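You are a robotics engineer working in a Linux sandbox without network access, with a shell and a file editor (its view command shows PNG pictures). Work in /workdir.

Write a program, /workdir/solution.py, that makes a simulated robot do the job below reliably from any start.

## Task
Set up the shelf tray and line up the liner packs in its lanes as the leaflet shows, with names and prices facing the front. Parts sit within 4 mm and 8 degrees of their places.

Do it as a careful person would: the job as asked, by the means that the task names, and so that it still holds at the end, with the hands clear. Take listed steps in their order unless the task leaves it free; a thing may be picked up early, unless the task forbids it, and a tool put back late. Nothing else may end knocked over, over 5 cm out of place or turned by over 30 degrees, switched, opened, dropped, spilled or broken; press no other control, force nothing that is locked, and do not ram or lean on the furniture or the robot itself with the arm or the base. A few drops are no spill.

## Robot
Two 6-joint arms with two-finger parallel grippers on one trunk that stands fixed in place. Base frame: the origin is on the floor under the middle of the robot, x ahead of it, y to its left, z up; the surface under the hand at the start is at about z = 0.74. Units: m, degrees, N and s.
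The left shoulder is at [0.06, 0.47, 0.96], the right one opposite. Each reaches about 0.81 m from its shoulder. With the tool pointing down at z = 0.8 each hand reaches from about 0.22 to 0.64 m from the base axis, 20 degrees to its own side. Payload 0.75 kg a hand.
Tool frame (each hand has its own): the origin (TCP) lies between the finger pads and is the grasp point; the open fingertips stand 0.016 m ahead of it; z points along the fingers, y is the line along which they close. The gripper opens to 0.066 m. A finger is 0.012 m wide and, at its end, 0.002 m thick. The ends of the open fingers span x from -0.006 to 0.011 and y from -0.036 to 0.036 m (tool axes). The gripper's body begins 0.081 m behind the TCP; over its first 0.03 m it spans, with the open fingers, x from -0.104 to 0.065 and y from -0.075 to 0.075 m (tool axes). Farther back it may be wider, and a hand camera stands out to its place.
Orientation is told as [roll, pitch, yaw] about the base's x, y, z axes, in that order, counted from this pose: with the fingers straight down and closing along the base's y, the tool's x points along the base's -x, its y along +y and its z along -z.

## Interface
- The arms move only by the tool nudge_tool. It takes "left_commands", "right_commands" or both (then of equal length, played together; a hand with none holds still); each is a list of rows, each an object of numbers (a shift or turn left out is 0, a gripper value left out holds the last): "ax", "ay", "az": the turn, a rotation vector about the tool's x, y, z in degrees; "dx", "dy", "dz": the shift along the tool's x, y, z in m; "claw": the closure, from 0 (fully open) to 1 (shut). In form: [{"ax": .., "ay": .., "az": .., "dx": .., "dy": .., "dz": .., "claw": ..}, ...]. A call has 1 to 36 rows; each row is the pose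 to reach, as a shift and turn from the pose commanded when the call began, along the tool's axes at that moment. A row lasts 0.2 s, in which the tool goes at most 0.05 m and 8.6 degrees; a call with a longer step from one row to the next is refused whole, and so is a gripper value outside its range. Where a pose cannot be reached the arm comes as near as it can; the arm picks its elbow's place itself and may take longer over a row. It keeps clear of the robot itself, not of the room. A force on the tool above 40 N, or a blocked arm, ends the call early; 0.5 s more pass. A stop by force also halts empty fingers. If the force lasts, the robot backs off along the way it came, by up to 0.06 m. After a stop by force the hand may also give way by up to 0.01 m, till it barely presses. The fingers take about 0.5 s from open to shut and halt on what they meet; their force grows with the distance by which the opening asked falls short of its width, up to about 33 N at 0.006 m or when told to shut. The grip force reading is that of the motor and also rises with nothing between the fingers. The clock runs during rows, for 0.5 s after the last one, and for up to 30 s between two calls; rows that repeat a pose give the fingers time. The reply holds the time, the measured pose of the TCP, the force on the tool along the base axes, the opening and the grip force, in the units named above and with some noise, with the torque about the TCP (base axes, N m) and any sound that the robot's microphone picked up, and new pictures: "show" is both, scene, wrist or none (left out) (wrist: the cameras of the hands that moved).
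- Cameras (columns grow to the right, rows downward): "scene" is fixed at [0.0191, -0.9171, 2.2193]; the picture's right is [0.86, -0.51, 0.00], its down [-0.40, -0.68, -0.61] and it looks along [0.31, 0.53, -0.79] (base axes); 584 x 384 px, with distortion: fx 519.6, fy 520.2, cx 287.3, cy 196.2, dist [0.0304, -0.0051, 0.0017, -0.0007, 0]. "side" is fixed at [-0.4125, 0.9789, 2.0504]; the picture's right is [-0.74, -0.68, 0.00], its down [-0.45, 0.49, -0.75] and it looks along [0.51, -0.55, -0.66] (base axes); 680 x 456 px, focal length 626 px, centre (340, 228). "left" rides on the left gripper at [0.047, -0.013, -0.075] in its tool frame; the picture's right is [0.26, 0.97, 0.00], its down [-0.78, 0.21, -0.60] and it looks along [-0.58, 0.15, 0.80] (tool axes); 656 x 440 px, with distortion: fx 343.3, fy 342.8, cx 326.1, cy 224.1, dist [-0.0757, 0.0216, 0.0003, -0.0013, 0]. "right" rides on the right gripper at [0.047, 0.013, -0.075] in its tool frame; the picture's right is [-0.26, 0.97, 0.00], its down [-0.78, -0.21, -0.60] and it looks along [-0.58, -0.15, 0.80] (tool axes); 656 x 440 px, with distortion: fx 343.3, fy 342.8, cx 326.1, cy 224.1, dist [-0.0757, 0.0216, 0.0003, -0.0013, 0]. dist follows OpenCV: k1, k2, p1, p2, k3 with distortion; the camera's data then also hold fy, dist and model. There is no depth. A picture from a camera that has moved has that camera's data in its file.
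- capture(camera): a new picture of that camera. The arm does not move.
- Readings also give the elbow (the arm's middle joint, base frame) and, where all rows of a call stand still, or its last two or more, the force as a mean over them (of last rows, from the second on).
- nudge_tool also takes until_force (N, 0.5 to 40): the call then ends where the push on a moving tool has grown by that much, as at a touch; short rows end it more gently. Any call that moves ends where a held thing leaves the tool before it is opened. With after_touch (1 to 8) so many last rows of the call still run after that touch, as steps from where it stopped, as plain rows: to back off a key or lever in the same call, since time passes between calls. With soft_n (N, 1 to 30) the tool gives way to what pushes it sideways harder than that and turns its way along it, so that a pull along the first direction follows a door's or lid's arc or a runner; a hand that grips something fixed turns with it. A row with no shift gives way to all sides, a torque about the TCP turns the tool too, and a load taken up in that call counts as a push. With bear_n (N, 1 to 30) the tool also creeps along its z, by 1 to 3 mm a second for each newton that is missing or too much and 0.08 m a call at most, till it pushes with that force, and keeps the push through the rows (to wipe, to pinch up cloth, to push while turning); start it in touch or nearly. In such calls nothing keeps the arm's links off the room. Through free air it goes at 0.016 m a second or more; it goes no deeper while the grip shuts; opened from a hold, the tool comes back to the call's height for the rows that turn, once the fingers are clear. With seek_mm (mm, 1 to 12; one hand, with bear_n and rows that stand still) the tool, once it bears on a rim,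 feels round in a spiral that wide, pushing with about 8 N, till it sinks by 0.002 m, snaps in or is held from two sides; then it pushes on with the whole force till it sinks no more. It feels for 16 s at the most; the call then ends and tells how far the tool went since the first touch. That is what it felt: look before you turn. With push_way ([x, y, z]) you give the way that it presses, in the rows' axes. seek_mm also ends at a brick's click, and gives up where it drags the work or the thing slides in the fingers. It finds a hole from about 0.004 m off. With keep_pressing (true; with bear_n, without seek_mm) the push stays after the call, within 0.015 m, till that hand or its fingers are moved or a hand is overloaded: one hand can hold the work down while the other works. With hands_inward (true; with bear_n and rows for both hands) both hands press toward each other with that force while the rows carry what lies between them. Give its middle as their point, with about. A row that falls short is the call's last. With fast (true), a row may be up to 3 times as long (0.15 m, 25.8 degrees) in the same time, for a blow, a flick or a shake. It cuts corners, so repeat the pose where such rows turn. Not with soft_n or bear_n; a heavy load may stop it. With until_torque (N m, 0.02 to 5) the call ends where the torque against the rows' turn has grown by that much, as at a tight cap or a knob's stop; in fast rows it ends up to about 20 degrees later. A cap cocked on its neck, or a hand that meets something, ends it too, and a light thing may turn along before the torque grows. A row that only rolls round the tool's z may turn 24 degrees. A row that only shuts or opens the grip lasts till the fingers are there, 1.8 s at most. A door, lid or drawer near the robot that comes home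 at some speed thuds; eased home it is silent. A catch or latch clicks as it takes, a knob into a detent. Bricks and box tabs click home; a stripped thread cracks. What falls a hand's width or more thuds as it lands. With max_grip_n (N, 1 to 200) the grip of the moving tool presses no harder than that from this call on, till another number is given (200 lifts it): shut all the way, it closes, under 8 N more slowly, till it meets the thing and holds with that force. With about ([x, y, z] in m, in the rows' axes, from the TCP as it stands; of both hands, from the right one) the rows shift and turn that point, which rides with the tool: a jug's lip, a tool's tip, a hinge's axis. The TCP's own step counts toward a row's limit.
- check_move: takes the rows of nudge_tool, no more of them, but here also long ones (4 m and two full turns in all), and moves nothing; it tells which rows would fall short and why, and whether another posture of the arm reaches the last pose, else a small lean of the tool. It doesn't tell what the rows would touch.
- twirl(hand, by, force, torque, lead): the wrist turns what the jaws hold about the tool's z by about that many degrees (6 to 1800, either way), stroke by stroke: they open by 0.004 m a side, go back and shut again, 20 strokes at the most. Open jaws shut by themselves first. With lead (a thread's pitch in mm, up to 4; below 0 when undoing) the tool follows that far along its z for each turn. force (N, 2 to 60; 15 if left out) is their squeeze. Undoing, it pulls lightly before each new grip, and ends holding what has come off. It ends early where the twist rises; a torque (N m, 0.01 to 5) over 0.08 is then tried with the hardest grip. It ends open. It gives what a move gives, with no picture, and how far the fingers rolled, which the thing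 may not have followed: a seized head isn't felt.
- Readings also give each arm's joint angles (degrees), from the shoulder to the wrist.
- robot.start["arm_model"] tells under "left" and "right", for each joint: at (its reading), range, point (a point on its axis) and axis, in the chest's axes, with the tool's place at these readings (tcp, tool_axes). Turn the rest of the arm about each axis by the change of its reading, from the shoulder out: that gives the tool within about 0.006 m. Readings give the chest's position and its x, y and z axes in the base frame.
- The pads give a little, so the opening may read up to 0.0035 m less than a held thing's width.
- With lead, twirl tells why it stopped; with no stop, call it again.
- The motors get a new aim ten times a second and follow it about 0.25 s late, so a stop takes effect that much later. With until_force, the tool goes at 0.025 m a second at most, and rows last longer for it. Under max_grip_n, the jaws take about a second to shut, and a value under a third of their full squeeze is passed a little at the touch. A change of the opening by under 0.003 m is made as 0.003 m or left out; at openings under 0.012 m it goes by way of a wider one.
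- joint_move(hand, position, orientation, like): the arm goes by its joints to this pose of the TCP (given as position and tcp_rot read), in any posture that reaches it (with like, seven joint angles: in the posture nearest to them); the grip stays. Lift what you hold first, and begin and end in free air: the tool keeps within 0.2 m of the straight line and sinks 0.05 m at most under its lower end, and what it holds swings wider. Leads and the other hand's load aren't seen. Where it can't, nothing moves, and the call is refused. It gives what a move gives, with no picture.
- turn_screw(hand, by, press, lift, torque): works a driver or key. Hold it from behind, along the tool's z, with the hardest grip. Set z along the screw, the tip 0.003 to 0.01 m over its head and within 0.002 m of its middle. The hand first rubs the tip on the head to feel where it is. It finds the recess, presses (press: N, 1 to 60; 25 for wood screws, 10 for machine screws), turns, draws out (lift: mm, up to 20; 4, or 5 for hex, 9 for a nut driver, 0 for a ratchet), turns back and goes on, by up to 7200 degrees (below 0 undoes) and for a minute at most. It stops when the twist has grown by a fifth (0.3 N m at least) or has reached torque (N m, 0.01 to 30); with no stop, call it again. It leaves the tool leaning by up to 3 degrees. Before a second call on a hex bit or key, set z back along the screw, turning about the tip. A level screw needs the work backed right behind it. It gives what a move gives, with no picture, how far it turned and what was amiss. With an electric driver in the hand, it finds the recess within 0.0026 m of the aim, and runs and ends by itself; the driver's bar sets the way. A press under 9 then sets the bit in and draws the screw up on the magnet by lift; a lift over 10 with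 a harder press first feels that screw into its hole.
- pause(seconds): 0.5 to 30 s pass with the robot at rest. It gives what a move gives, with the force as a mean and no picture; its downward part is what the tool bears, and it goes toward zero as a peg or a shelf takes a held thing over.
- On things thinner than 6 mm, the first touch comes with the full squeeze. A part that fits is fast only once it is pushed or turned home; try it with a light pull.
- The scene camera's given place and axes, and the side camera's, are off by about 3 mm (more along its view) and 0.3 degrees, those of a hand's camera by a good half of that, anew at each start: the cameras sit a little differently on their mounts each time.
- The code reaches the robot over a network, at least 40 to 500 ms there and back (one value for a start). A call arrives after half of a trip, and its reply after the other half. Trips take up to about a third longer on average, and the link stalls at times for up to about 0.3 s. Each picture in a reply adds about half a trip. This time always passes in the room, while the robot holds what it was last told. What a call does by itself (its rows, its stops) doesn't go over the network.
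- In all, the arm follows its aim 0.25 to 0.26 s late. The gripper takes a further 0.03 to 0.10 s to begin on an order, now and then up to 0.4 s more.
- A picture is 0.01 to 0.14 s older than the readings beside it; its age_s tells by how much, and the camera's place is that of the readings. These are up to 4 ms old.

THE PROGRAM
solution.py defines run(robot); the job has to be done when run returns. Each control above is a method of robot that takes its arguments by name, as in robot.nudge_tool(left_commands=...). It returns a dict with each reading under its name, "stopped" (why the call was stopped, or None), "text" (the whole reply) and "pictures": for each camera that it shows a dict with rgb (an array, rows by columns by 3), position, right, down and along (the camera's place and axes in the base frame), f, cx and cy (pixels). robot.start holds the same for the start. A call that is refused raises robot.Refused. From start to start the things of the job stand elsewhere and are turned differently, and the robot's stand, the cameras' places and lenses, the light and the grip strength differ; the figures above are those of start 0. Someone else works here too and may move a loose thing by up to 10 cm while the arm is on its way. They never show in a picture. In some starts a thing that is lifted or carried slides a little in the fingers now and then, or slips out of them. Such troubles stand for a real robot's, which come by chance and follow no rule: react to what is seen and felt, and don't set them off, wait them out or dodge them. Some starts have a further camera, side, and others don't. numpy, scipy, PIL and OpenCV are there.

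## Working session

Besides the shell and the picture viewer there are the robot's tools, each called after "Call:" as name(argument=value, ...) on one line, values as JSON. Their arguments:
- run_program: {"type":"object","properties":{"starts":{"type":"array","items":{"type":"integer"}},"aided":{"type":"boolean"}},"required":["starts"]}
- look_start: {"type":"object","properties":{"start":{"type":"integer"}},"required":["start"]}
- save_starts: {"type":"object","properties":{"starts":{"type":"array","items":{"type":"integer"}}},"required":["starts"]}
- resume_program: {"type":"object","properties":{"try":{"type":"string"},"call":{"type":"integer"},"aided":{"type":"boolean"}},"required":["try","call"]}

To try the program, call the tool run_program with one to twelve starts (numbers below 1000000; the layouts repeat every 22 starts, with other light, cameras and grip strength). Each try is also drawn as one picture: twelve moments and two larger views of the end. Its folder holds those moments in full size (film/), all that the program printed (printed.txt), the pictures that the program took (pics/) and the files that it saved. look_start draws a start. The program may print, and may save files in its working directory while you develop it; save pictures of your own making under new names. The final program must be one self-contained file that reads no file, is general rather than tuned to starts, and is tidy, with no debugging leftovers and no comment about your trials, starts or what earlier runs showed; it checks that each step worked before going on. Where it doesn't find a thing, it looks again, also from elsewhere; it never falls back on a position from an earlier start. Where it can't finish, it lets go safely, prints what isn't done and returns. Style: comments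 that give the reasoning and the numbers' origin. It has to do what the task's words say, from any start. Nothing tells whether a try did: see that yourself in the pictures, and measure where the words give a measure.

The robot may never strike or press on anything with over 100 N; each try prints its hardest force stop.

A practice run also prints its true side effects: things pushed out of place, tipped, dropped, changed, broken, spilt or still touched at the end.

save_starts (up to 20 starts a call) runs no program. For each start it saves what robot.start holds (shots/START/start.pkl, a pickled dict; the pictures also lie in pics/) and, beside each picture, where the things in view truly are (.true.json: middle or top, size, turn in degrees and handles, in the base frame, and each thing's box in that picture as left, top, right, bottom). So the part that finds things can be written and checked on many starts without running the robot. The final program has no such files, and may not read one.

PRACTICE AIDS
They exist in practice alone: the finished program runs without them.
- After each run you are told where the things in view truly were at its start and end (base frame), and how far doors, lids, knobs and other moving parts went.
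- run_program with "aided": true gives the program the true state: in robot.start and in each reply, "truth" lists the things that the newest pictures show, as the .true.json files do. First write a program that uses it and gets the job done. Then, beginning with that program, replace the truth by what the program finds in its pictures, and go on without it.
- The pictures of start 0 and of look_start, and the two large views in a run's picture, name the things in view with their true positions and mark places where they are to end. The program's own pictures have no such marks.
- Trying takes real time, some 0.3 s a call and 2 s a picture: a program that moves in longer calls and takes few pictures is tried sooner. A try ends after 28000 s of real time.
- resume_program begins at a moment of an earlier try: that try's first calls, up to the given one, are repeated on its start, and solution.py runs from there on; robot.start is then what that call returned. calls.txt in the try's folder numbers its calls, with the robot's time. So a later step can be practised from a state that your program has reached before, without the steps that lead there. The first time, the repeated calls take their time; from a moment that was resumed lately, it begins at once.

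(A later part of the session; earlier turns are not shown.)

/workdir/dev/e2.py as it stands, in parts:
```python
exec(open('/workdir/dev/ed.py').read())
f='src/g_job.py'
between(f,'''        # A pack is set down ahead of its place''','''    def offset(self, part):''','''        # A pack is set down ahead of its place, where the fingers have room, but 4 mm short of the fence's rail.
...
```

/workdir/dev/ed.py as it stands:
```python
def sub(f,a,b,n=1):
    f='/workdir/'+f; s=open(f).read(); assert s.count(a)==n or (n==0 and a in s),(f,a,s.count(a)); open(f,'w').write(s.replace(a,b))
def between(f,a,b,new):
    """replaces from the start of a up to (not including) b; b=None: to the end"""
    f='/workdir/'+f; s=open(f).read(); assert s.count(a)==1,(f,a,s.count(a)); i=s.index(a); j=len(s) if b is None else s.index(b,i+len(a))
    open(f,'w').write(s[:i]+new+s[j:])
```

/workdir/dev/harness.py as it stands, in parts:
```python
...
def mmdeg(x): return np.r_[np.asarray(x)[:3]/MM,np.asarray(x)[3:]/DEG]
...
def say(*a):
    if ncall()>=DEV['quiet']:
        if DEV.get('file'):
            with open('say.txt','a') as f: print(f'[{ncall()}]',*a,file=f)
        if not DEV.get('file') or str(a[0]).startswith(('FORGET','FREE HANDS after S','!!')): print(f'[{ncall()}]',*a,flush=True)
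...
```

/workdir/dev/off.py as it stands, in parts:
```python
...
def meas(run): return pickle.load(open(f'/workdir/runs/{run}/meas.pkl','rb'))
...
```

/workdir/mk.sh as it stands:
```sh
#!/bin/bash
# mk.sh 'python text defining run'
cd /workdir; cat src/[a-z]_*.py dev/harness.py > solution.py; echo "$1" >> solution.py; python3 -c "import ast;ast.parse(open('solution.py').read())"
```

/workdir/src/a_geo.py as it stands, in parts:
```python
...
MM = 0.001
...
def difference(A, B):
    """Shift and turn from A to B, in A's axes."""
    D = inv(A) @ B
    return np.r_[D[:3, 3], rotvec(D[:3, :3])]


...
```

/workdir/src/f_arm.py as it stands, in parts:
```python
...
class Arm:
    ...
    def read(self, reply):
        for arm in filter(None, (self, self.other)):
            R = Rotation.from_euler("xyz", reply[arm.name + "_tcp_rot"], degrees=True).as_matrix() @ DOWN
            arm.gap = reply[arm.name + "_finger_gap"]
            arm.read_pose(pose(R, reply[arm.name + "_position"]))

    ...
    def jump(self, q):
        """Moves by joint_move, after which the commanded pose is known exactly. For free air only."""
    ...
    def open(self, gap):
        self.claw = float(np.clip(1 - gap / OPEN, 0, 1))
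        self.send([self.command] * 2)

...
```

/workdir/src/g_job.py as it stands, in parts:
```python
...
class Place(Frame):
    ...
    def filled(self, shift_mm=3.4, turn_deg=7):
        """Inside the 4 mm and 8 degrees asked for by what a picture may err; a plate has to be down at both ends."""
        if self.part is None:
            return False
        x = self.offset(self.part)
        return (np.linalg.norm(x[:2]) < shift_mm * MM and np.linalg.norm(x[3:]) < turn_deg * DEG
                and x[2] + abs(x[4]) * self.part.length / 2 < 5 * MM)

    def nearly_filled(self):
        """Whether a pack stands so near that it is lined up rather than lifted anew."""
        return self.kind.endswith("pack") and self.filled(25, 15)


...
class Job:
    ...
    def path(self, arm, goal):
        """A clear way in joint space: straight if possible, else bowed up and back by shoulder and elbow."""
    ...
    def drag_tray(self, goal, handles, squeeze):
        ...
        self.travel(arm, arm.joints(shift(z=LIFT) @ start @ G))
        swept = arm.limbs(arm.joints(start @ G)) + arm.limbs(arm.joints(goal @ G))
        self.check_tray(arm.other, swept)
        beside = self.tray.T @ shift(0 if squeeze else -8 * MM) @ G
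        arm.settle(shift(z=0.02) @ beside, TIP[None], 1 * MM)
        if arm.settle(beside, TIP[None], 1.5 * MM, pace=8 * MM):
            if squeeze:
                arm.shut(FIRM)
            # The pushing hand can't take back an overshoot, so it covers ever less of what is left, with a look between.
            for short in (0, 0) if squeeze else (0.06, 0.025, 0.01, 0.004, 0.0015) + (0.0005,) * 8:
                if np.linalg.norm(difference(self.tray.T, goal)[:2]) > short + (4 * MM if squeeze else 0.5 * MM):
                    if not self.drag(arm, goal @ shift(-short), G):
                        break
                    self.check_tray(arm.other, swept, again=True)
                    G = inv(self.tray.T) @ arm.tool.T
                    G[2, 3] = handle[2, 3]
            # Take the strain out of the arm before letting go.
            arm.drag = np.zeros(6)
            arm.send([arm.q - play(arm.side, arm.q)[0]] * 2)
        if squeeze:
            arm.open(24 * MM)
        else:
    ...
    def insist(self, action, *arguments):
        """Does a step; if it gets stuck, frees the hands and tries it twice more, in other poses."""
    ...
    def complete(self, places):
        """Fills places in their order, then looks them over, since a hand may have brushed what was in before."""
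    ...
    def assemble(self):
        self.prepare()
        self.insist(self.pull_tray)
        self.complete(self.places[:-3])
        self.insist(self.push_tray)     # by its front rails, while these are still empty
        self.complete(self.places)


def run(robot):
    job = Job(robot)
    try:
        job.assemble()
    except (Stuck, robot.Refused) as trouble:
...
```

```bash
cd /workdir && cat > dev/t94.py <<'EOF'
exec(open('/workdir/dev/off.py').read())
import sys,re,glob,os
for pre in sys.argv[1:]:
  for d in sorted(glob.glob(f'/workdir/runs/{pre}_start*')):
    run=os.path.basename(d)
    try:
        M=meas(run)
        end=[int(re.match(r'\[(\d+)',l)[1]) for l in open(f'/workdir/runs/{run}/say.txt') if 'tray off goal' in l][-1]
    except Exception as e: print(run,'-',e); continue
    ms=[m for m in M if m['part'] is None and end-45<=m['call']<=end and m['ok']]
    out=[]
    for m in ms:
        x=mmdeg(difference(m['before']['home'],m['tray']))
        if x[0]>-100: out.append(f"{x[0]:.1f}/{x[1]:.1f}")
    print(run,' '.join(out))
EOF
python3 dev/t94.py 032 037 040
```

```text
032_start25 -7.0/0.1 -6.7/-0.3 -6.5/-0.6 -6.9/0.2 -6.8/0.0 -6.6/0.1 -6.6/0.2 -6.3/0.0 -6.3/-0.1 -6.1/-0.8 -6.0/-0.1 -6.1/-0.0
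032_start26 -63.7/-5.5 -27.0/-1.9 -9.6/-0.1 -2.7/0.5 -1.9/0.4 -1.0/0.2 -0.8/0.1 -1.0/0.7
032_start27 -64.7/-5.8 -25.6/-4.1 -10.2/-2.2 -5.1/-1.9 -0.9/-1.2 -0.8/-1.4 -0.5/-1.2 -0.3/-1.3 -0.6/-0.6 -0.7/-0.6
032_start28 -63.6/-6.0 -26.9/-3.8 -11.2/-2.1 -3.3/-0.9 -3.2/-0.9 -2.8/-0.9 -0.8/-0.6 -0.6/-0.7 -0.4/-0.7
032_start29 -62.1/-6.0 -27.5/-3.0 -11.5/-1.6 -2.1/-0.4 -1.8/-0.4 -1.7/-0.2 -1.5/-0.3 1.5/0.1 1.6/0.1 1.3/0.0 1.4/0.2 1.4/0.1 1.7/0.3 1.5/0.8
032_start30 -63.7/-4.2 -25.0/-2.6 -10.8/-1.4 -5.4/-1.2 -2.4/-0.9 -2.4/-0.9 0.3/-0.9 0.3/-0.8
032_start31 -62.7/-2.3 -27.1/-1.4 -11.1/-0.8 -1.8/0.3 -1.6/0.2 -0.6/0.2 -0.8/0.1
032_start32 -64.6/-8.2 -26.7/-5.6 -11.6/-3.6 -3.8/-2.4 -3.6/-2.4 -3.1/-2.4 10.4/-0.8 10.5/-0.8 10.5/-0.6 10.3/-0.5 3.9/-0.1 4.2/-0.6 4.2/-0.6 4.1/-0.7
032_start33 0.1/-0.3
032_start34 -63.8/-4.8 -25.6/-3.4 -12.0/-2.5 -3.2/-1.4 -3.1/-1.5 -2.2/-1.5 1.5/-1.1 1.4/-1.0 1.2/-0.5 1.1/-0.0 1.2/0.1 1.8/-1.1 2.0/-1.1 1.7/-0.8
032_start35 -64.5/-7.9 -25.6/-4.7 -10.5/-2.7 -5.0/-2.3 -4.3/-2.5 1.7/-0.8 1.8/-0.9 1.3/-0.2 1.6/-0.6 1.3/0.0 1.8/-0.5 2.1/-0.6 2.0/-0.5 2.0/-0.5
032_start36 -63.2/-5.6 -27.9/-2.5 -10.8/-0.5 -4.1/0.3 -2.6/0.2 0.6/0.1 0.3/0.0
037_start20 -63.7/-6.2 -25.9/-3.0 -9.9/-1.7 -4.8/-1.0 -3.5/-1.2 0.1/-1.0 -0.3/-1.1
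037_start22 -61.9/-3.8 -26.4/-2.6 -11.6/-2.4 -5.7/-1.8 -4.2/-1.8 1.1/-1.2 1.2/-1.4 1.4/-1.3 1.5/-1.5 1.5/-1.3 1.6/-1.1 1.7/-1.0 7.7/-1.2 7.5/-1.1
037_start37 -61.6/-5.6 -26.9/-4.0 -10.0/-2.1 -5.5/-1.7 -0.7/-0.6 -1.0/-0.4
037_start38 -64.2/-4.2 -25.1/-2.1 -10.2/-0.8 -4.6/-0.5 0.5/-0.6 0.4/-0.3
037_start39 -63.1/-5.4 -27.6/-5.2 -8.1/-3.0 -7.3/-3.0 -0.2/-1.8 -0.0/-1.9 -0.7/-0.7 -0.5/-1.2
037_start40 -65.1/6.8 -24.3/4.9 -9.8/3.0 -8.8/2.9 0.3/1.5 0.6/1.7 0.6/1.6 1.0/1.8 0.9/1.6 7.4/1.8 7.5/1.9 7.5/1.9 7.4/1.9 7.6/1.8
037_start41 -65.0/0.4 -23.7/-0.2 -10.8/0.1 -7.0/0.3 -0.8/-0.3 -1.1/-0.1
037_start42 -61.1/-2.5 -24.9/-1.3 -10.2/-1.0 -4.9/-0.6 -0.4/-0.2 -0.7/-0.2
037_start43 -59.7/-4.8 -26.8/-3.3 -10.4/-1.4 -4.6/-1.2 -2.9/-1.5 -2.8/-1.4 -2.6/-1.4 2.8/-0.3 2.8/-0.2 2.8/0.1 2.6/0.9 3.0/0.1 9.3/-0.3 9.1/-0.2
037_start44 -61.3/-3.9 -26.8/-2.5 -10.7/-1.0 -5.7/-0.6 -0.5/-0.5 -0.9/-0.3
037_start55 -62.0/2.3 -25.8/1.6 -10.9/0.2 -4.0/0.3 -3.9/0.3 -1.4/0.2 -1.1/0.2 -0.9/0.2 -1.1/0.2
037_start77 -65.7/6.3 -28.1/4.3 -9.9/1.5 -5.4/0.7 0.3/0.2 -0.1/0.1
040_start45 -63.7/7.3 -26.8/5.4 -11.8/3.6 -3.2/1.8 -2.9/1.9 -2.8/1.7 2.4/0.8 2.4/0.5 0.4/0.7 2.0/0.7
040_start46 -65.0/4.6 -25.6/2.0 -10.3/0.4 -3.7/-0.1 -3.6/-0.0 0.1/0.5
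040_start47 -64.0/-7.3 -25.7/-5.4 -10.3/-3.1 -5.1/-2.0 -2.8/-2.1
040_start48 -62.0/-6.2 -25.9/-3.3 -10.7/-2.3 -3.6/-2.0 -3.6/-1.9 -3.4/-1.9 -3.2/-1.9 -3.1/-1.8 8.3/-1.4 8.4/-1.4 7.7/0.0 6.0/1.3 8.0/-0.8 8.1/-0.9
040_start49 -62.8/-1.5 -26.9/-1.3 -8.9/-0.8 -1.9/-0.8 -1.9/-0.8 -1.8/-0.8 -1.7/-0.7 -1.5/-0.7 -1.4/-0.7 -1.4/-0.4 -1.3/-0.4 -1.0/-0.3 -0.6/-0.1 -0.0/-0.0
040_start50 -62.7/-4.1 -24.7/-2.5 -10.8/-2.1 -4.6/-1.4 -4.3/-1.4 -3.9/-1.3 -3.0/-1.2 6.8/3.2 7.0/2.7 4.6/2.6 4.6/2.8 4.3/3.2 4.6/2.8 7.3/2.8
040_start51 -62.7/-4.6 -26.6/-3.2 -11.3/-1.9 -2.4/-0.8 -1.6/-0.9 -0.9/-1.0 -0.8/-0.7 -0.7/-0.7 -1.0/-0.7
040_start52 -63.3/-5.5 -26.9/-3.7 -11.5/-2.1 -2.8/-1.3 -2.5/-1.4 -2.3/-1.4 -1.9/-1.5 -1.9/-1.5 -1.2/-1.4 5.9/-1.3 6.9/-0.8 6.9/-0.7 5.0/1.6 5.2/1.5
040_start53 -60.6/-4.7 -25.7/-3.4 -11.7/-2.0 -4.2/-1.6 -4.0/-1.6 -2.1/-1.5 -1.8/-1.4 -1.6/-1.4 -1.2/-1.3 -0.8/-1.2 -0.6/-1.0 -0.2/-0.8 -0.3/-0.8
040_start54 -61.5/-3.3 -26.4/-2.6 -10.9/-1.5 -6.2/-1.1 -2.1/-1.6 -1.8/-1.4 -1.6/-1.4 -1.3/-1.3 -1.1/-1.3 -0.8/-1.1 -0.7/-1.0 -0.3/-1.0 -0.2/-0.9 -0.5/-0.6
040_start56 -64.1/-4.6 -26.2/-2.9 -12.1/-1.8 -4.8/-1.1 -2.9/-1.1 -1.0/-1.1 -0.9/-1.1 -0.6/-1.1 -0.6/-0.8 -0.5/-0.7 -0.8/-0.8
040_start58 -63.8/-4.7 -27.2/-2.9 -9.8/-1.2 -4.3/-0.7 -4.1/-0.9 1.2/-0.2 1.2/-0.2 1.3/-0.3 1.4/-0.2 1.3/-0.1 1.3/0.1 0.8/0.9 1.0/0.9 1.2/0.3
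```

```bash
cd /workdir && cat dev/ed.py && python3 - <<'EOF'
exec(open('/workdir/dev/ed.py').read())
import inspect
EOF
ls runs/040_start48/states | sort -n | tail -12; tail -40 runs/040_start48/say.txt | cut -c1-220
```

```text
def sub(f,a,b,n=1):
    f='/workdir/'+f; s=open(f).read(); assert s.count(a)==n or (n==0 and a in s),(f,a,s.count(a)); open(f,'w').write(s.replace(a,b))
def between(f,a,b,new):
    """replaces from the start of a up to (not including) b; b=None: to the end"""
    f='/workdir/'+f; s=open(f).read(); assert s.count(a)==1,(f,a,s.count(a)); i=s.index(a); j=len(s) if b is None else s.index(b,i+len(a))
    open(f,'w').write(s[:i]+new+s[j:])
539.pkl
590.pkl
648.pkl
669.pkl
712.pkl
737.pkl
808.pkl
830.pkl
861.pkl
891.pkl
921.pkl
951.pkl
[891] INSPECT fence True [-1.2 -2.1 -0.2  3.7  0.  -0.1] TRUE [1.  2.  0.5] yaw 90.0 tilt 5
[891] INSPECT plain ticket True [ 0.9  1.4  0.   0.6 -0.   0. ] TRUE [1.2 0.8 0.5] yaw -90.0 tilt 0
[891] INSPECT rose ticket True [ 0.2 -2.2 -0.1  0.2 -0.1  0. ] TRUE [-0.2  0.8  0.5] yaw -90.0 tilt 0
[917]     fit plain ticket BAD 0.00 n=0 moved [0. 0. 0. 0. 0. 0.] sd [2.  3.  0.5 4.  0.2 0.7]
[917]     fit plain ticket BAD 0.00 n=0 moved [0. 0. 0. 0. 0. 0.] sd [2.  2.  5.  4.  4.  0.7]
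[917]    measure l False plain ticket[431,93,753,-89]  true-est [-8.9 -1.2  0.5] yaw -90.0 tilt 0
[921] INSPECT back plate True [-0.  -1.3  0.6  1.3  0.2  0. ] TRUE [-1.  -0.9  0.5] yaw 90.0 tilt 0
[921] INSPECT divider True [ 0.2  0.3 -0.3 -0.  -0.1  0. ] TRUE [-1.  -0.4  0.5] yaw -89.0 tilt 0
[921] INSPECT divider True [-0.4 -2.  -0.9  4.4 -0.2  0.2] TRUE [0.  1.  0.5] yaw -90.0 tilt 0
[921] INSPECT divider True [ 0.2  0.3  0.  -0.4 -0.2  0.1] TRUE [-1.   0.4  0.5] yaw -90.0 tilt 0
[921] INSPECT plain pack True [ 0.6 -0.4 -1.  -0.2 -0.1  0.9] TRUE [ 1.2 -0.   1. ] yaw -89.0 tilt 0
[921] INSPECT plain pack True [ 0.7 -1.4 -0.6 -0.2 -0.   0.4] TRUE [ 1.2 -0.8  1. ] yaw -89.0 tilt 0
[921] INSPECT plain pack True [-1.1 -1.8 -0.2 -0.3 -0.1  0.4] TRUE [-0.8 -1.6  1. ] yaw -89.0 tilt 0
[921] INSPECT plain pack True [ 1.1  0.2 -0.2 -0.3 -0.1  0.7] TRUE [2.2 0.6 1. ] yaw -89.0 tilt 0
[921] INSPECT rose pack False [-3.3 -2.7 -0.5 -0.3 -0.1  1.8] TRUE [-3.2 -2.   1. ] yaw -89.0 tilt 0
[921] INSPECT rose pack True [-0.4 -1.7 -0.4 -0.3 -0.1  0.1] TRUE [-0.2 -0.8  1. ] yaw -90.0 tilt 0
[921] INSPECT rose pack True [ 1.1 -1.6 -0.1 -0.3 -0.1 -0.1] TRUE [ 1.8 -0.6  1. ] yaw -90.0 tilt 0
[921] INSPECT rose pack True [-2.6 -0.5 -0.  -0.3 -0.   0.2] TRUE [-1.2 -0.4  1. ] yaw -89.0 tilt 0
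[921] INSPECT fence True [-0.8 -2.3  0.2  2.9  0.1 -0. ] TRUE [1.  2.  0.5] yaw 90.0 tilt 5
[921] INSPECT plain ticket True [ 1.   1.   0.1 -0.2 -0.1 -0. ] TRUE [1.2 0.8 0.5] yaw -90.0 tilt 0
[921] INSPECT rose ticket True [ 0.2 -2.3  0.  -0.1 -0.1  0. ] TRUE [-0.2  0.8  0.5] yaw -90.0 tilt 0
[947]     fit plain ticket BAD 0.00 n=0 moved [0. 0. 0. 0. 0. 0.] sd [2.  3.  0.5 4.  0.2 0.7]
[947]     fit plain ticket BAD 0.00 n=0 moved [0. 0. 0. 0. 0. 0.] sd [2.  2.  5.  4.  4.  0.7]
[947]    measure l False plain ticket[430,93,753,-89]  true-est [-8.4 -1.   0.5] yaw -90.0 tilt 0
[951] INSPECT back plate True [-0.  -1.3  0.6  1.3  0.2  0. ] TRUE [-1.  -0.9  0.5] yaw 90.0 tilt 0
[951] INSPECT divider True [ 0.2  0.3 -0.3 -0.  -0.1  0. ] TRUE [-1.  -0.4  0.5] yaw -89.0 tilt 0
[951] INSPECT divider True [-0.4 -2.  -0.9  4.4 -0.2  0.2] TRUE [0.  1.  0.5] yaw -90.0 tilt 0
[951] INSPECT divider True [ 0.2  0.3  0.  -0.4 -0.2  0.1] TRUE [-1.   0.4  0.5] yaw -90.0 tilt 0
[951] INSPECT plain pack True [ 0.8 -0.9 -0.6 -0.2 -0.   1. ] TRUE [ 1.2 -0.   1. ] yaw -89.0 tilt 0
[951] INSPECT plain pack True [ 0.4 -1.3 -0.1 -0.1 -0.   0.5] TRUE [ 1.2 -0.8  1. ] yaw -89.0 tilt 0
[951] INSPECT plain pack True [-1.  -1.5  0.  -0.2 -0.1  0.4] TRUE [-0.8 -1.6  1. ] yaw -89.0 tilt 0
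[951] INSPECT plain pack True [ 1.1  0.7  0.1 -0.3 -0.1  0.4] TRUE [2.2 0.6 1. ] yaw -89.0 tilt 0
[951] INSPECT rose pack False [-3.4 -2.6 -0.6 -0.2 -0.   1.8] TRUE [-3.2 -2.   1. ] yaw -89.0 tilt 0
[951] INSPECT rose pack True [-0.6 -1.6 -0.4 -0.2  0.1  0.2] TRUE [-0.2 -0.8  1. ] yaw -90.0 tilt 0
[951] INSPECT rose pack True [ 1.1 -1.4 -0.1 -0.3 -0.  -0.2] TRUE [ 1.8 -0.6  1. ] yaw -90.0 tilt 0
[951] INSPECT rose pack True [-2.5 -0.7  0.1 -0.2  0.1  0.3] TRUE [-1.2 -0.4  1. ] yaw -89.0 tilt 0
[951] INSPECT fence True [-0.7 -2.1  0.3  2.9  0.  -0.1] TRUE [1.  2.  0.5] yaw 90.0 tilt 5
[951] INSPECT plain ticket True [ 1.   1.2  0.2 -0.7 -0.  -0.1] TRUE [1.2 0.8 0.5] yaw -90.0 tilt 0
[951] INSPECT rose ticket True [-0.  -2.3  0.2 -0.1 -0.1  0. ] TRUE [-0.2  0.8  0.5] yaw -90.0 tilt 0
[951] FREE HANDS after None
```

```bash
cd /workdir && grep INSPECT runs/040_start48/say.txt | grep -v -E "divider|back plate|ticket|fence" | head -24 | cut -c1-160; sed -n 1,200p dev/t70.py
```

```text
[669] INSPECT plain pack True [ 0.8  0.3 -0.6 -0.  -0.   0.5] TRUE [ 1.2 -0.   1. ] yaw -89.0 tilt 0
[669] INSPECT plain pack True [ 0.6 -0.8 -0.6 -0.  -0.1 -0. ] TRUE [1.2 0.2 1. ] yaw -90.0 tilt 0
[669] INSPECT plain pack True [-1.3 -1.1 -0.7 -0.  -0.1 -0.1] TRUE [-0.8 -0.6  1. ] yaw -89.0 tilt 0
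[669] INSPECT plain pack True [ 0.7  0.7 -0.  -0.1 -0.1  0.1] TRUE [1.2 1.6 1. ] yaw -89.0 tilt 0
[669] INSPECT rose pack True [-2.6 -1.3 -0.3 -0.1 -0.1  0.6] TRUE [-2.2 -1.   1. ] yaw -89.0 tilt 0
[669] INSPECT rose pack True [ 0.1 -0.6 -0.3 -0.1 -0.1 -0.3] TRUE [0.8 0.2 1. ] yaw -90.0 tilt 0
[669] INSPECT rose pack True [ 1.4 -0.9 -0.3 -0.1 -0.  -0.5] TRUE [1.8 0.4 1. ] yaw -90.0 tilt 0
[669] INSPECT rose pack True [-2.  -0.5 -0.2 -0.  -0.1 -0.4] TRUE [-1.2  0.6  1. ] yaw -89.0 tilt 0
[861] INSPECT plain pack True [ 0.2 -0.4 -0.9 -0.1 -0.   0.4] TRUE [ 1.2 -0.   1. ] yaw -89.0 tilt 0
[861] INSPECT plain pack True [ 0.3 -1.4 -0.5 -0.   0.  -0.1] TRUE [ 1.2 -0.8  1. ] yaw -89.0 tilt 0
[861] INSPECT plain pack True [-1.3 -0.4 -0.6 -0.1 -0.   0.5] TRUE [-0.8 -1.6  1. ] yaw -89.0 tilt 0
[861] INSPECT plain pack True [ 0.8  0.3 -0.7 -0.1 -0.   0.6] TRUE [2.2 0.6 1. ] yaw -89.0 tilt 0
[861] INSPECT rose pack False [-3.6 -2.7 -0.6 -0.1  0.1  2.4] TRUE [-3.2 -2.   1. ] yaw -89.0 tilt 0
[861] INSPECT rose pack True [-0.2 -1.7 -0.6 -0.1 -0.1  0. ] TRUE [-0.2 -0.8  1. ] yaw -90.0 tilt 0
[861] INSPECT rose pack True [ 1.2 -1.5 -0.4 -0.2 -0.  -0.1] TRUE [ 1.8 -0.6  1. ] yaw -90.0 tilt 0
[861] INSPECT rose pack True [-2.5 -0.6 -0.3 -0.2 -0.   0.2] TRUE [-1.2 -0.4  1. ] yaw -89.0 tilt 0
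[891] INSPECT plain pack True [ 0.6 -0.6 -0.8 -0.2 -0.   0.9] TRUE [ 1.2 -0.   1. ] yaw -89.0 tilt 0
[891] INSPECT plain pack True [ 0.8 -1.2 -0.5 -0.2 -0.   0.3] TRUE [ 1.2 -0.8  1. ] yaw -89.0 tilt 0
[891] INSPECT plain pack True [-1.  -1.7  0.  -0.2  0.   0.4] TRUE [-0.8 -1.6  1. ] yaw -89.0 tilt 0
[891] INSPECT plain pack True [ 1.   0.3  0.1 -0.2 -0.   0.6] TRUE [2.2 0.6 1. ] yaw -89.0 tilt 0
[891] INSPECT rose pack False [-3.4 -2.6 -0.3 -0.3 -0.1  2.1] TRUE [-3.2 -2.   1. ] yaw -89.0 tilt 0
[891] INSPECT rose pack True [-0.4 -1.5 -0.3 -0.2 -0.1 -0.2] TRUE [-0.2 -0.8  1. ] yaw -90.0 tilt 0
[891] INSPECT rose pack True [ 1.5 -1.4 -0.3 -0.2 -0.  -0.4] TRUE [ 1.8 -0.6  1. ] yaw -90.0 tilt 0
[891] INSPECT rose pack True [-2.6 -1.7 -0.1 -0.3  0.1  0.2] TRUE [-1.2 -0.4  1. ] yaw -89.0 tilt 0
import re,sys,glob,numpy as np
np.set_printoptions(precision=2,suppress=True)
def nums(s): return np.array(re.findall(r'-?\d+\.?\d*',s),float)
D=[];I1=[];I2=[]
for f in sum([sorted(glob.glob(f'/workdir/runs/{a}*/say.txt')) for a in sys.argv[1:]],[]):
    L=open(f).read().split('\n')
    get=lambda key:[np.r_[nums(m[1])[:2],nums(m[2])[:2]] for l in L if key in l and 'pack' in l and (m:=re.search(r'pack (?:True |False )?\[(.*?)\] TRUE \[(.*?)\]',l))]
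    d,i=get('DONE'),get('INSPECT')
    if len(d)==8 and len(i)==16: D.append(d);I1.append(i[:8]);I2.append(i[8:])
    print(f.split('/')[3],len(d),len(i),'slides',sum('] slide' in l for l in L),'puts',sum('put at' in l for l in L),[l[:70] for l in L if 'FORGET' in l or 'FREE HANDS after S' in l or '!!' in l or 'picked False' in l])
for n,A in (('done',D),('insp1',I1),('insp2',I2)):
    A=np.array(A);print(n,'mean',A.mean((0,1)),'sd',A.std((0,1)),'true-meas sd',(A[...,2:]-A[...,:2]).std((0,1)))
    print('  meas y',A[...,1].mean(0),'\n  true y',A[...,3].mean(0),'\n  meas x',A[...,0].mean(0),'\n  true x',A[...,2].mean(0))
```

```bash
cd /workdir && cat > dev/t95.py <<'EOF'
import re,sys,glob,numpy as np
np.set_printoptions(precision=1,suppress=True,linewidth=200)
def nums(s): return np.array(re.findall(r'-?\d+\.?\d*',s),float)
for f in sum([sorted(glob.glob(f'/workdir/runs/{a}*/say.txt')) for a in sys.argv[1:]],[]):
    L=open(f).read().split('\n')
    rows=[(int(m[1]),m[2],nums(m[3]),nums(m[4])) for l in L if (m:=re.match(r'\[(\d+)\] INSPECT (.*?) (?:True|False) \[(.*?)\] TRUE \[(.*?)\]',l))]
    calls=sorted({r[0] for r in rows})
    if len(calls)<2: continue
    first=[r for r in rows if r[0]==calls[0] and 'pack' in r[1]]; last=[r for r in rows if r[0]==calls[-1]]
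    n=lambda R,k:np.array([np.linalg.norm(r[k][:2]) for r in R])
    P=[r for r in last if 'pack' in r[1]]; O=[r for r in last if 'pack' not in r[1]]
    print(f.split('/')[3],len(calls),'first meas max %.1f true %.1f'%(n(first,2).max(),n(first,3).max()),'| last meas max %.1f true'%n(P,2).max(),n(P,3),'plates %.1f'%n(O,3).max())
EOF
python3 dev/t95.py 030 031 032 037 040
```

```text
030_start10 2 first meas max 1.8 true 1.9 | last meas max 2.2 true [1.  0.8 1.3 0.4 2.2 2.  1.  1.3] plates 2.4
030_start12 2 first meas max 1.6 true 1.3 | last meas max 2.1 true [1.6 0.8 1.6 2.2 1.  0.3 1.8 0.4] plates 2.2
030_start13 2 first meas max 2.2 true 2.3 | last meas max 2.3 true [3.  2.8 2.  3.3 3.1 2.9 1.8 0.9] plates 2.2
030_start14 2 first meas max 1.7 true 2.9 | last meas max 1.9 true [1.6 0.3 0.6 1.  2.2 1.1 2.7 1.3] plates 2.2
030_start15 2 first meas max 3.1 true 2.9 | last meas max 2.4 true [2.2 2.5 1.6 1.3 3.1 1.1 2.4 0.4] plates 1.9
030_start16 2 first meas max 2.2 true 3.0 | last meas max 2.5 true [3.  0.8 1.6 1.6 2.1 1.1 1.9 1. ] plates 2.0
031_start17 2 first meas max 2.2 true 2.2 | last meas max 2.1 true [2.3 2.6 1.6 2.  2.3 2.1 1.2 0.4] plates 1.6
031_start18 2 first meas max 2.2 true 3.0 | last meas max 2.6 true [3.  1.2 2.7 3.2 1.3 1.8 1.  0.9] plates 2.0
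031_start19 2 first meas max 2.6 true 2.6 | last meas max 2.5 true [2.3 1.2 1.8 0.9 2.3 2.  1.6 2. ] plates 2.2
031_start21 2 first meas max 1.9 true 2.7 | last meas max 1.8 true [2.  0.8 2.2 1.8 1.3 1.1 1.8 0.4] plates 1.4
031_start23 2 first meas max 2.0 true 2.8 | last meas max 2.3 true [1.6 2.9 1.3 1.6 1.  2.  1.  1. ] plates 2.1
031_start24 2 first meas max 2.5 true 2.3 | last meas max 2.6 true [2.4 1.4 1.8 0.6 2.  1.1 1.9 2. ] plates 2.2
032_start25 2 first meas max 2.1 true 1.8 | last meas max 2.0 true [0.2 1.2 1.4 0.6 1.6 1.8 0.4 0.4] plates 2.0
032_start26 2 first meas max 1.6 true 2.4 | last meas max 2.0 true [2.  1.4 1.  2.2 2.  0.3 1.9 1.9] plates 2.1
032_start27 2 first meas max 3.4 true 3.2 | last meas max 3.2 true [2.3 0.8 1.  0.4 1.3 1.1 2.4 2.9] plates 2.2
032_start28 2 first meas max 2.2 true 2.5 | last meas max 2.0 true [1.2 1.4 0.6 1.4 2.2 2.5 0.9 1.8] plates 2.0
032_start29 2 first meas max 2.0 true 2.2 | last meas max 2.5 true [1.  2.8 2.3 0.4 1.3 1.8 1.8 1.3] plates 2.2
032_start30 2 first meas max 1.8 true 2.7 | last meas max 2.6 true [2.2 1.4 2.  1.8 3.1 2.  1.9 0.9] plates 2.2
032_start31 2 first meas max 2.2 true 4.1 | last meas max 2.5 true [2.3 2.2 0.9 1.4 3.5 1.8 2.4 0.9] plates 2.2
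032_start32 2 first meas max 1.8 true 2.0 | last meas max 2.2 true [3.8 2.7 1.5 2.7 1.2 1.  0.8 1.6] plates 1.9
032_start34 2 first meas max 2.3 true 2.3 | last meas max 2.3 true [1.2 3.3 1.6 1.8 2.7 1.1 2.4 0.4] plates 2.1
032_start35 2 first meas max 2.3 true 3.8 | last meas max 2.8 true [2.2 2.2 2.3 0.4 2.7 1.1 1.  2.7] plates 2.3
032_start36 4 first meas max 2.2 true 3.3 | last meas max 11.8 true [ 2.   2.2  2.   1.8  1.3 11.4  1.6  3. ] plates 2.2
037_start20 2 first meas max 2.3 true 2.7 | last meas max 2.1 true [1.6 1.2 2.  1.8 1.2 1.1 1.6 0.6] plates 1.9
037_start22 2 first meas max 2.0 true 3.0 | last meas max 2.7 true [3.  1.8 2.2 2.  2.2 1.2 2.2 1. ] plates 2.2
037_start37 2 first meas max 2.6 true 3.3 | last meas max 2.2 true [2.4 0.8 2.3 1.4 0.8 3.3 1.8 0.4] plates 2.3
037_start38 2 first meas max 2.1 true 1.8 | last meas max 2.5 true [2.4 0.8 1.4 2.6 2.7 2.2 1.3 0.4] plates 2.5
037_start39 2 first meas max 2.0 true 2.2 | last meas max 2.3 true [2.3 1.4 1.3 1.8 2.2 2.  1.8 2.6] plates 2.8
037_start40 2 first meas max 1.9 true 2.7 | last meas max 2.1 true [1.  1.4 0.6 2.4 1.  1.1 0.9 1.6] plates 2.8
037_start41 2 first meas max 2.2 true 2.3 | last meas max 2.5 true [3.2 2.2 0.6 1.8 2.  3.3 1.6 2.6] plates 2.0
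037_start42 2 first meas max 1.4 true 1.1 | last meas max 1.5 true [1.  0.8 0.6 1.3 1.  1.1 0.6 1.9] plates 2.2
037_start43 2 first meas max 1.5 true 2.2 | last meas max 1.9 true [2.  2.  1.8 0.9 2.  2.  1.8 1.3] plates 1.9
037_start44 2 first meas max 2.1 true 2.8 | last meas max 3.0 true [3.  2.3 1.3 2.2 3.1 1.8 1.9 0.4] plates 2.2
037_start55 2 first meas max 1.9 true 2.4 | last meas max 2.3 true [2.2 1.2 2.  0.6 2.2 2.  0.6 2.4] plates 2.2
037_start77 2 first meas max 2.0 true 3.0 | last meas max 2.2 true [0.2 1.2 2.3 1.3 1.  0.8 2.3 0.4] plates 2.0
040_start45 2 first meas max 2.6 true 1.9 | last meas max 2.1 true [1.  0.8 0.6 1.9 2.  0.3 0.9 1.8] plates 2.2
040_start46 2 first meas max 1.2 true 1.8 | last meas max 2.1 true [2.  2.2 1.  0.4 2.  2.  0.9 0.4] plates 2.1
040_start47 2 first meas max 2.3 true 2.7 | last meas max 2.5 true [2.3 0.8 2.8 1.3 2.3 0.1 0.8 0.4] plates 2.4
040_start48 5 first meas max 2.9 true 2.4 | last meas max 4.3 true [1.2 1.4 1.8 2.3 3.8 0.8 1.9 1.3] plates 2.2
040_start49 2 first meas max 1.7 true 1.3 | last meas max 1.8 true [1.  1.4 0.4 0.4 1.8 1.8 1.6 0.4] plates 2.2
040_start50 2 first meas max 1.8 true 2.7 | last meas max 1.9 true [0.9 2.2 0.6 0.9 2.2 1.6 1.8 1.8] plates 1.5
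040_start51 2 first meas max 2.1 true 2.7 | last meas max 2.5 true [2.2 1.8 1.3 0.6 2.1 1.8 1.6 2.6] plates 1.9
040_start52 2 first meas max 1.8 true 2.2 | last meas max 1.9 true [3.  1.4 1.3 2.6 2.  0.8 1.8 1. ] plates 1.4
040_start53 2 first meas max 2.2 true 3.2 | last meas max 2.1 true [2.3 0.8 1.3 1.  2.7 1.8 1.6 1.8] plates 1.4
040_start54 2 first meas max 2.3 true 3.7 | last meas max 2.4 true [1.3 1.1 1.  1.4 2.7 2.5 1.8 0.6] plates 2.0
040_start56 2 first meas max 2.2 true 2.3 | last meas max 2.6 true [1.2 1.2 2.7 1.4 2.  2.  1.6 1.3] plates 2.0
040_start58 2 first meas max 1.9 true 1.4 | last meas max 1.7 true [2.4 1.4 1.3 1.3 2.2 1.4 1.  0.6] plates 2.0
```

```bash
cd /workdir && python3 - <<'EOF'
exec(open('/workdir/dev/ed.py').read())
sub('src/g_job.py','''            # The pushing hand can't take back an overshoot, so it covers ever less of what is left, with a look between.
            for short in (0, 0) if squeeze else (0.06, 0.025, 0.01, 0.004, 0.0015) + (0.0005,) * 8:
                if np.linalg.norm(difference(self.tray.T, goal)[:2]) > short + (4 * MM if squeeze else 0.5 * MM):
''','''            # The pushing hand can't take back an overshoot, so it covers ever less of what is left, with a look between.
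            # The last leg is still 13 mm: over a few millimetres the tray sticks until the soft arm lets it jump.
            for short in (0, 0) if squeeze else (0.06, 0.028, 0.013, 0, 0, 0):
                left = difference(self.tray.T, goal)
                if np.linalg.norm(left[:2]) > 4 * MM if squeeze else left[0] > short + 2.5 * MM:
''')
sub('src/g_job.py','''        self.complete(self.places[:-3])
        self.insist(self.push_tray)     # by its front rails, while these are still empty
''','''        self.complete(self.places[:-3])
        # Going back shifts a pack by up to 1 mm and takes the rear ones out of reach, so a loose fit is mended first.
        loose = [place for place in self.places if place.nearly_filled() and not place.filled(2.7)]
        for place in loose:
            self.insist(self.line_up, place)
        if loose:
            self.complete(self.places[:-3])
        self.insist(self.push_tray)     # by its front rails, while these are still empty
''')
EOF
grep -n "def go_on" -A32 dev/harness.py; grep -n "def main" -A12 dev/harness.py
```

```text
142:def go_on(run,n):
143-    def main(r):
144-        job=restore(r,run,n)
145-        try:
146-            if not any(p.part for p in job.places): job.insist(job.pull_tray)
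147-            if not job.places[12].part: job.complete(job.places[:-3]); job.insist(job.push_tray)
148-            job.complete(job.places)
149-        except Stuck as e: print('STUCK',e)
150-        job.free_hands()
151-        for a in job.arms: job.park(a)
152-        print([p.kind for p in job.places if not p.filled()])
153-    return main
154-
155-def go_plates(run,n):
156-    def main(r):
157-        job=restore(r,run,n)
158-        if not any(p.part for p in job.places): job.insist(job.pull_tray)
159-        for pl in job.places[:3]: job.insist(job.fill,pl)
160-    return main
35:def main(r): real_run(r)
36-real_run=globals().get('run')
37-def ncall(): return len(DEV['robot'].log)-1
38-def say(*a):
39-    if ncall()>=DEV['quiet']:
40-        if DEV.get('file'):
41-            with open('say.txt','a') as f: print(f'[{ncall()}]',*a,file=f)
42-        if not DEV.get('file') or str(a[0]).startswith(('FORGET','FREE HANDS after S','!!')): print(f'[{ncall()}]',*a,flush=True)
43-def brief(a):
44-    if isinstance(a,Arm): return a.name[0].upper()
45-    if isinstance(a,(Part,Place)): return a.kind+str(np.r_[a.world()[:3,3]/MM,yaw_of(a.world())].round().astype(int).tolist()).replace(' ','')
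46-    return None
47-def spy(cls,name,after=None,before=None):
--
143:    def main(r):
144-        job=restore(r,run,n)
145-        try:
146-            if not any(p.part for p in job.places): job.insist(job.pull_tray)
147-            if not job.places[12].part: job.complete(job.places[:-3]); job.insist(job.push_tray)
148-            job.complete(job.places)
149-        except Stuck as e: print('STUCK',e)
150-        job.free_hands()
151-        for a in job.arms: job.park(a)
152-        print([p.kind for p in job.places if not p.filled()])
153-    return main
154-
155-def go_plates(run,n):
156:    def main(r):
157-        job=restore(r,run,n)
158-        if not any(p.part for p in job.places): job.insist(job.pull_tray)
159-        for pl in job.places[:3]: job.insist(job.fill,pl)
160-    return main
```

```bash
cd /workdir && ./mk.sh 'def run(robot): dev_run(robot,main,bad=1,file=1)' && cp -r src old/src_041 && df -h . | tail -1 && du -sh runs
```

```text
/dev/vda        252G   14G   68G  17% /
12G	runs
```

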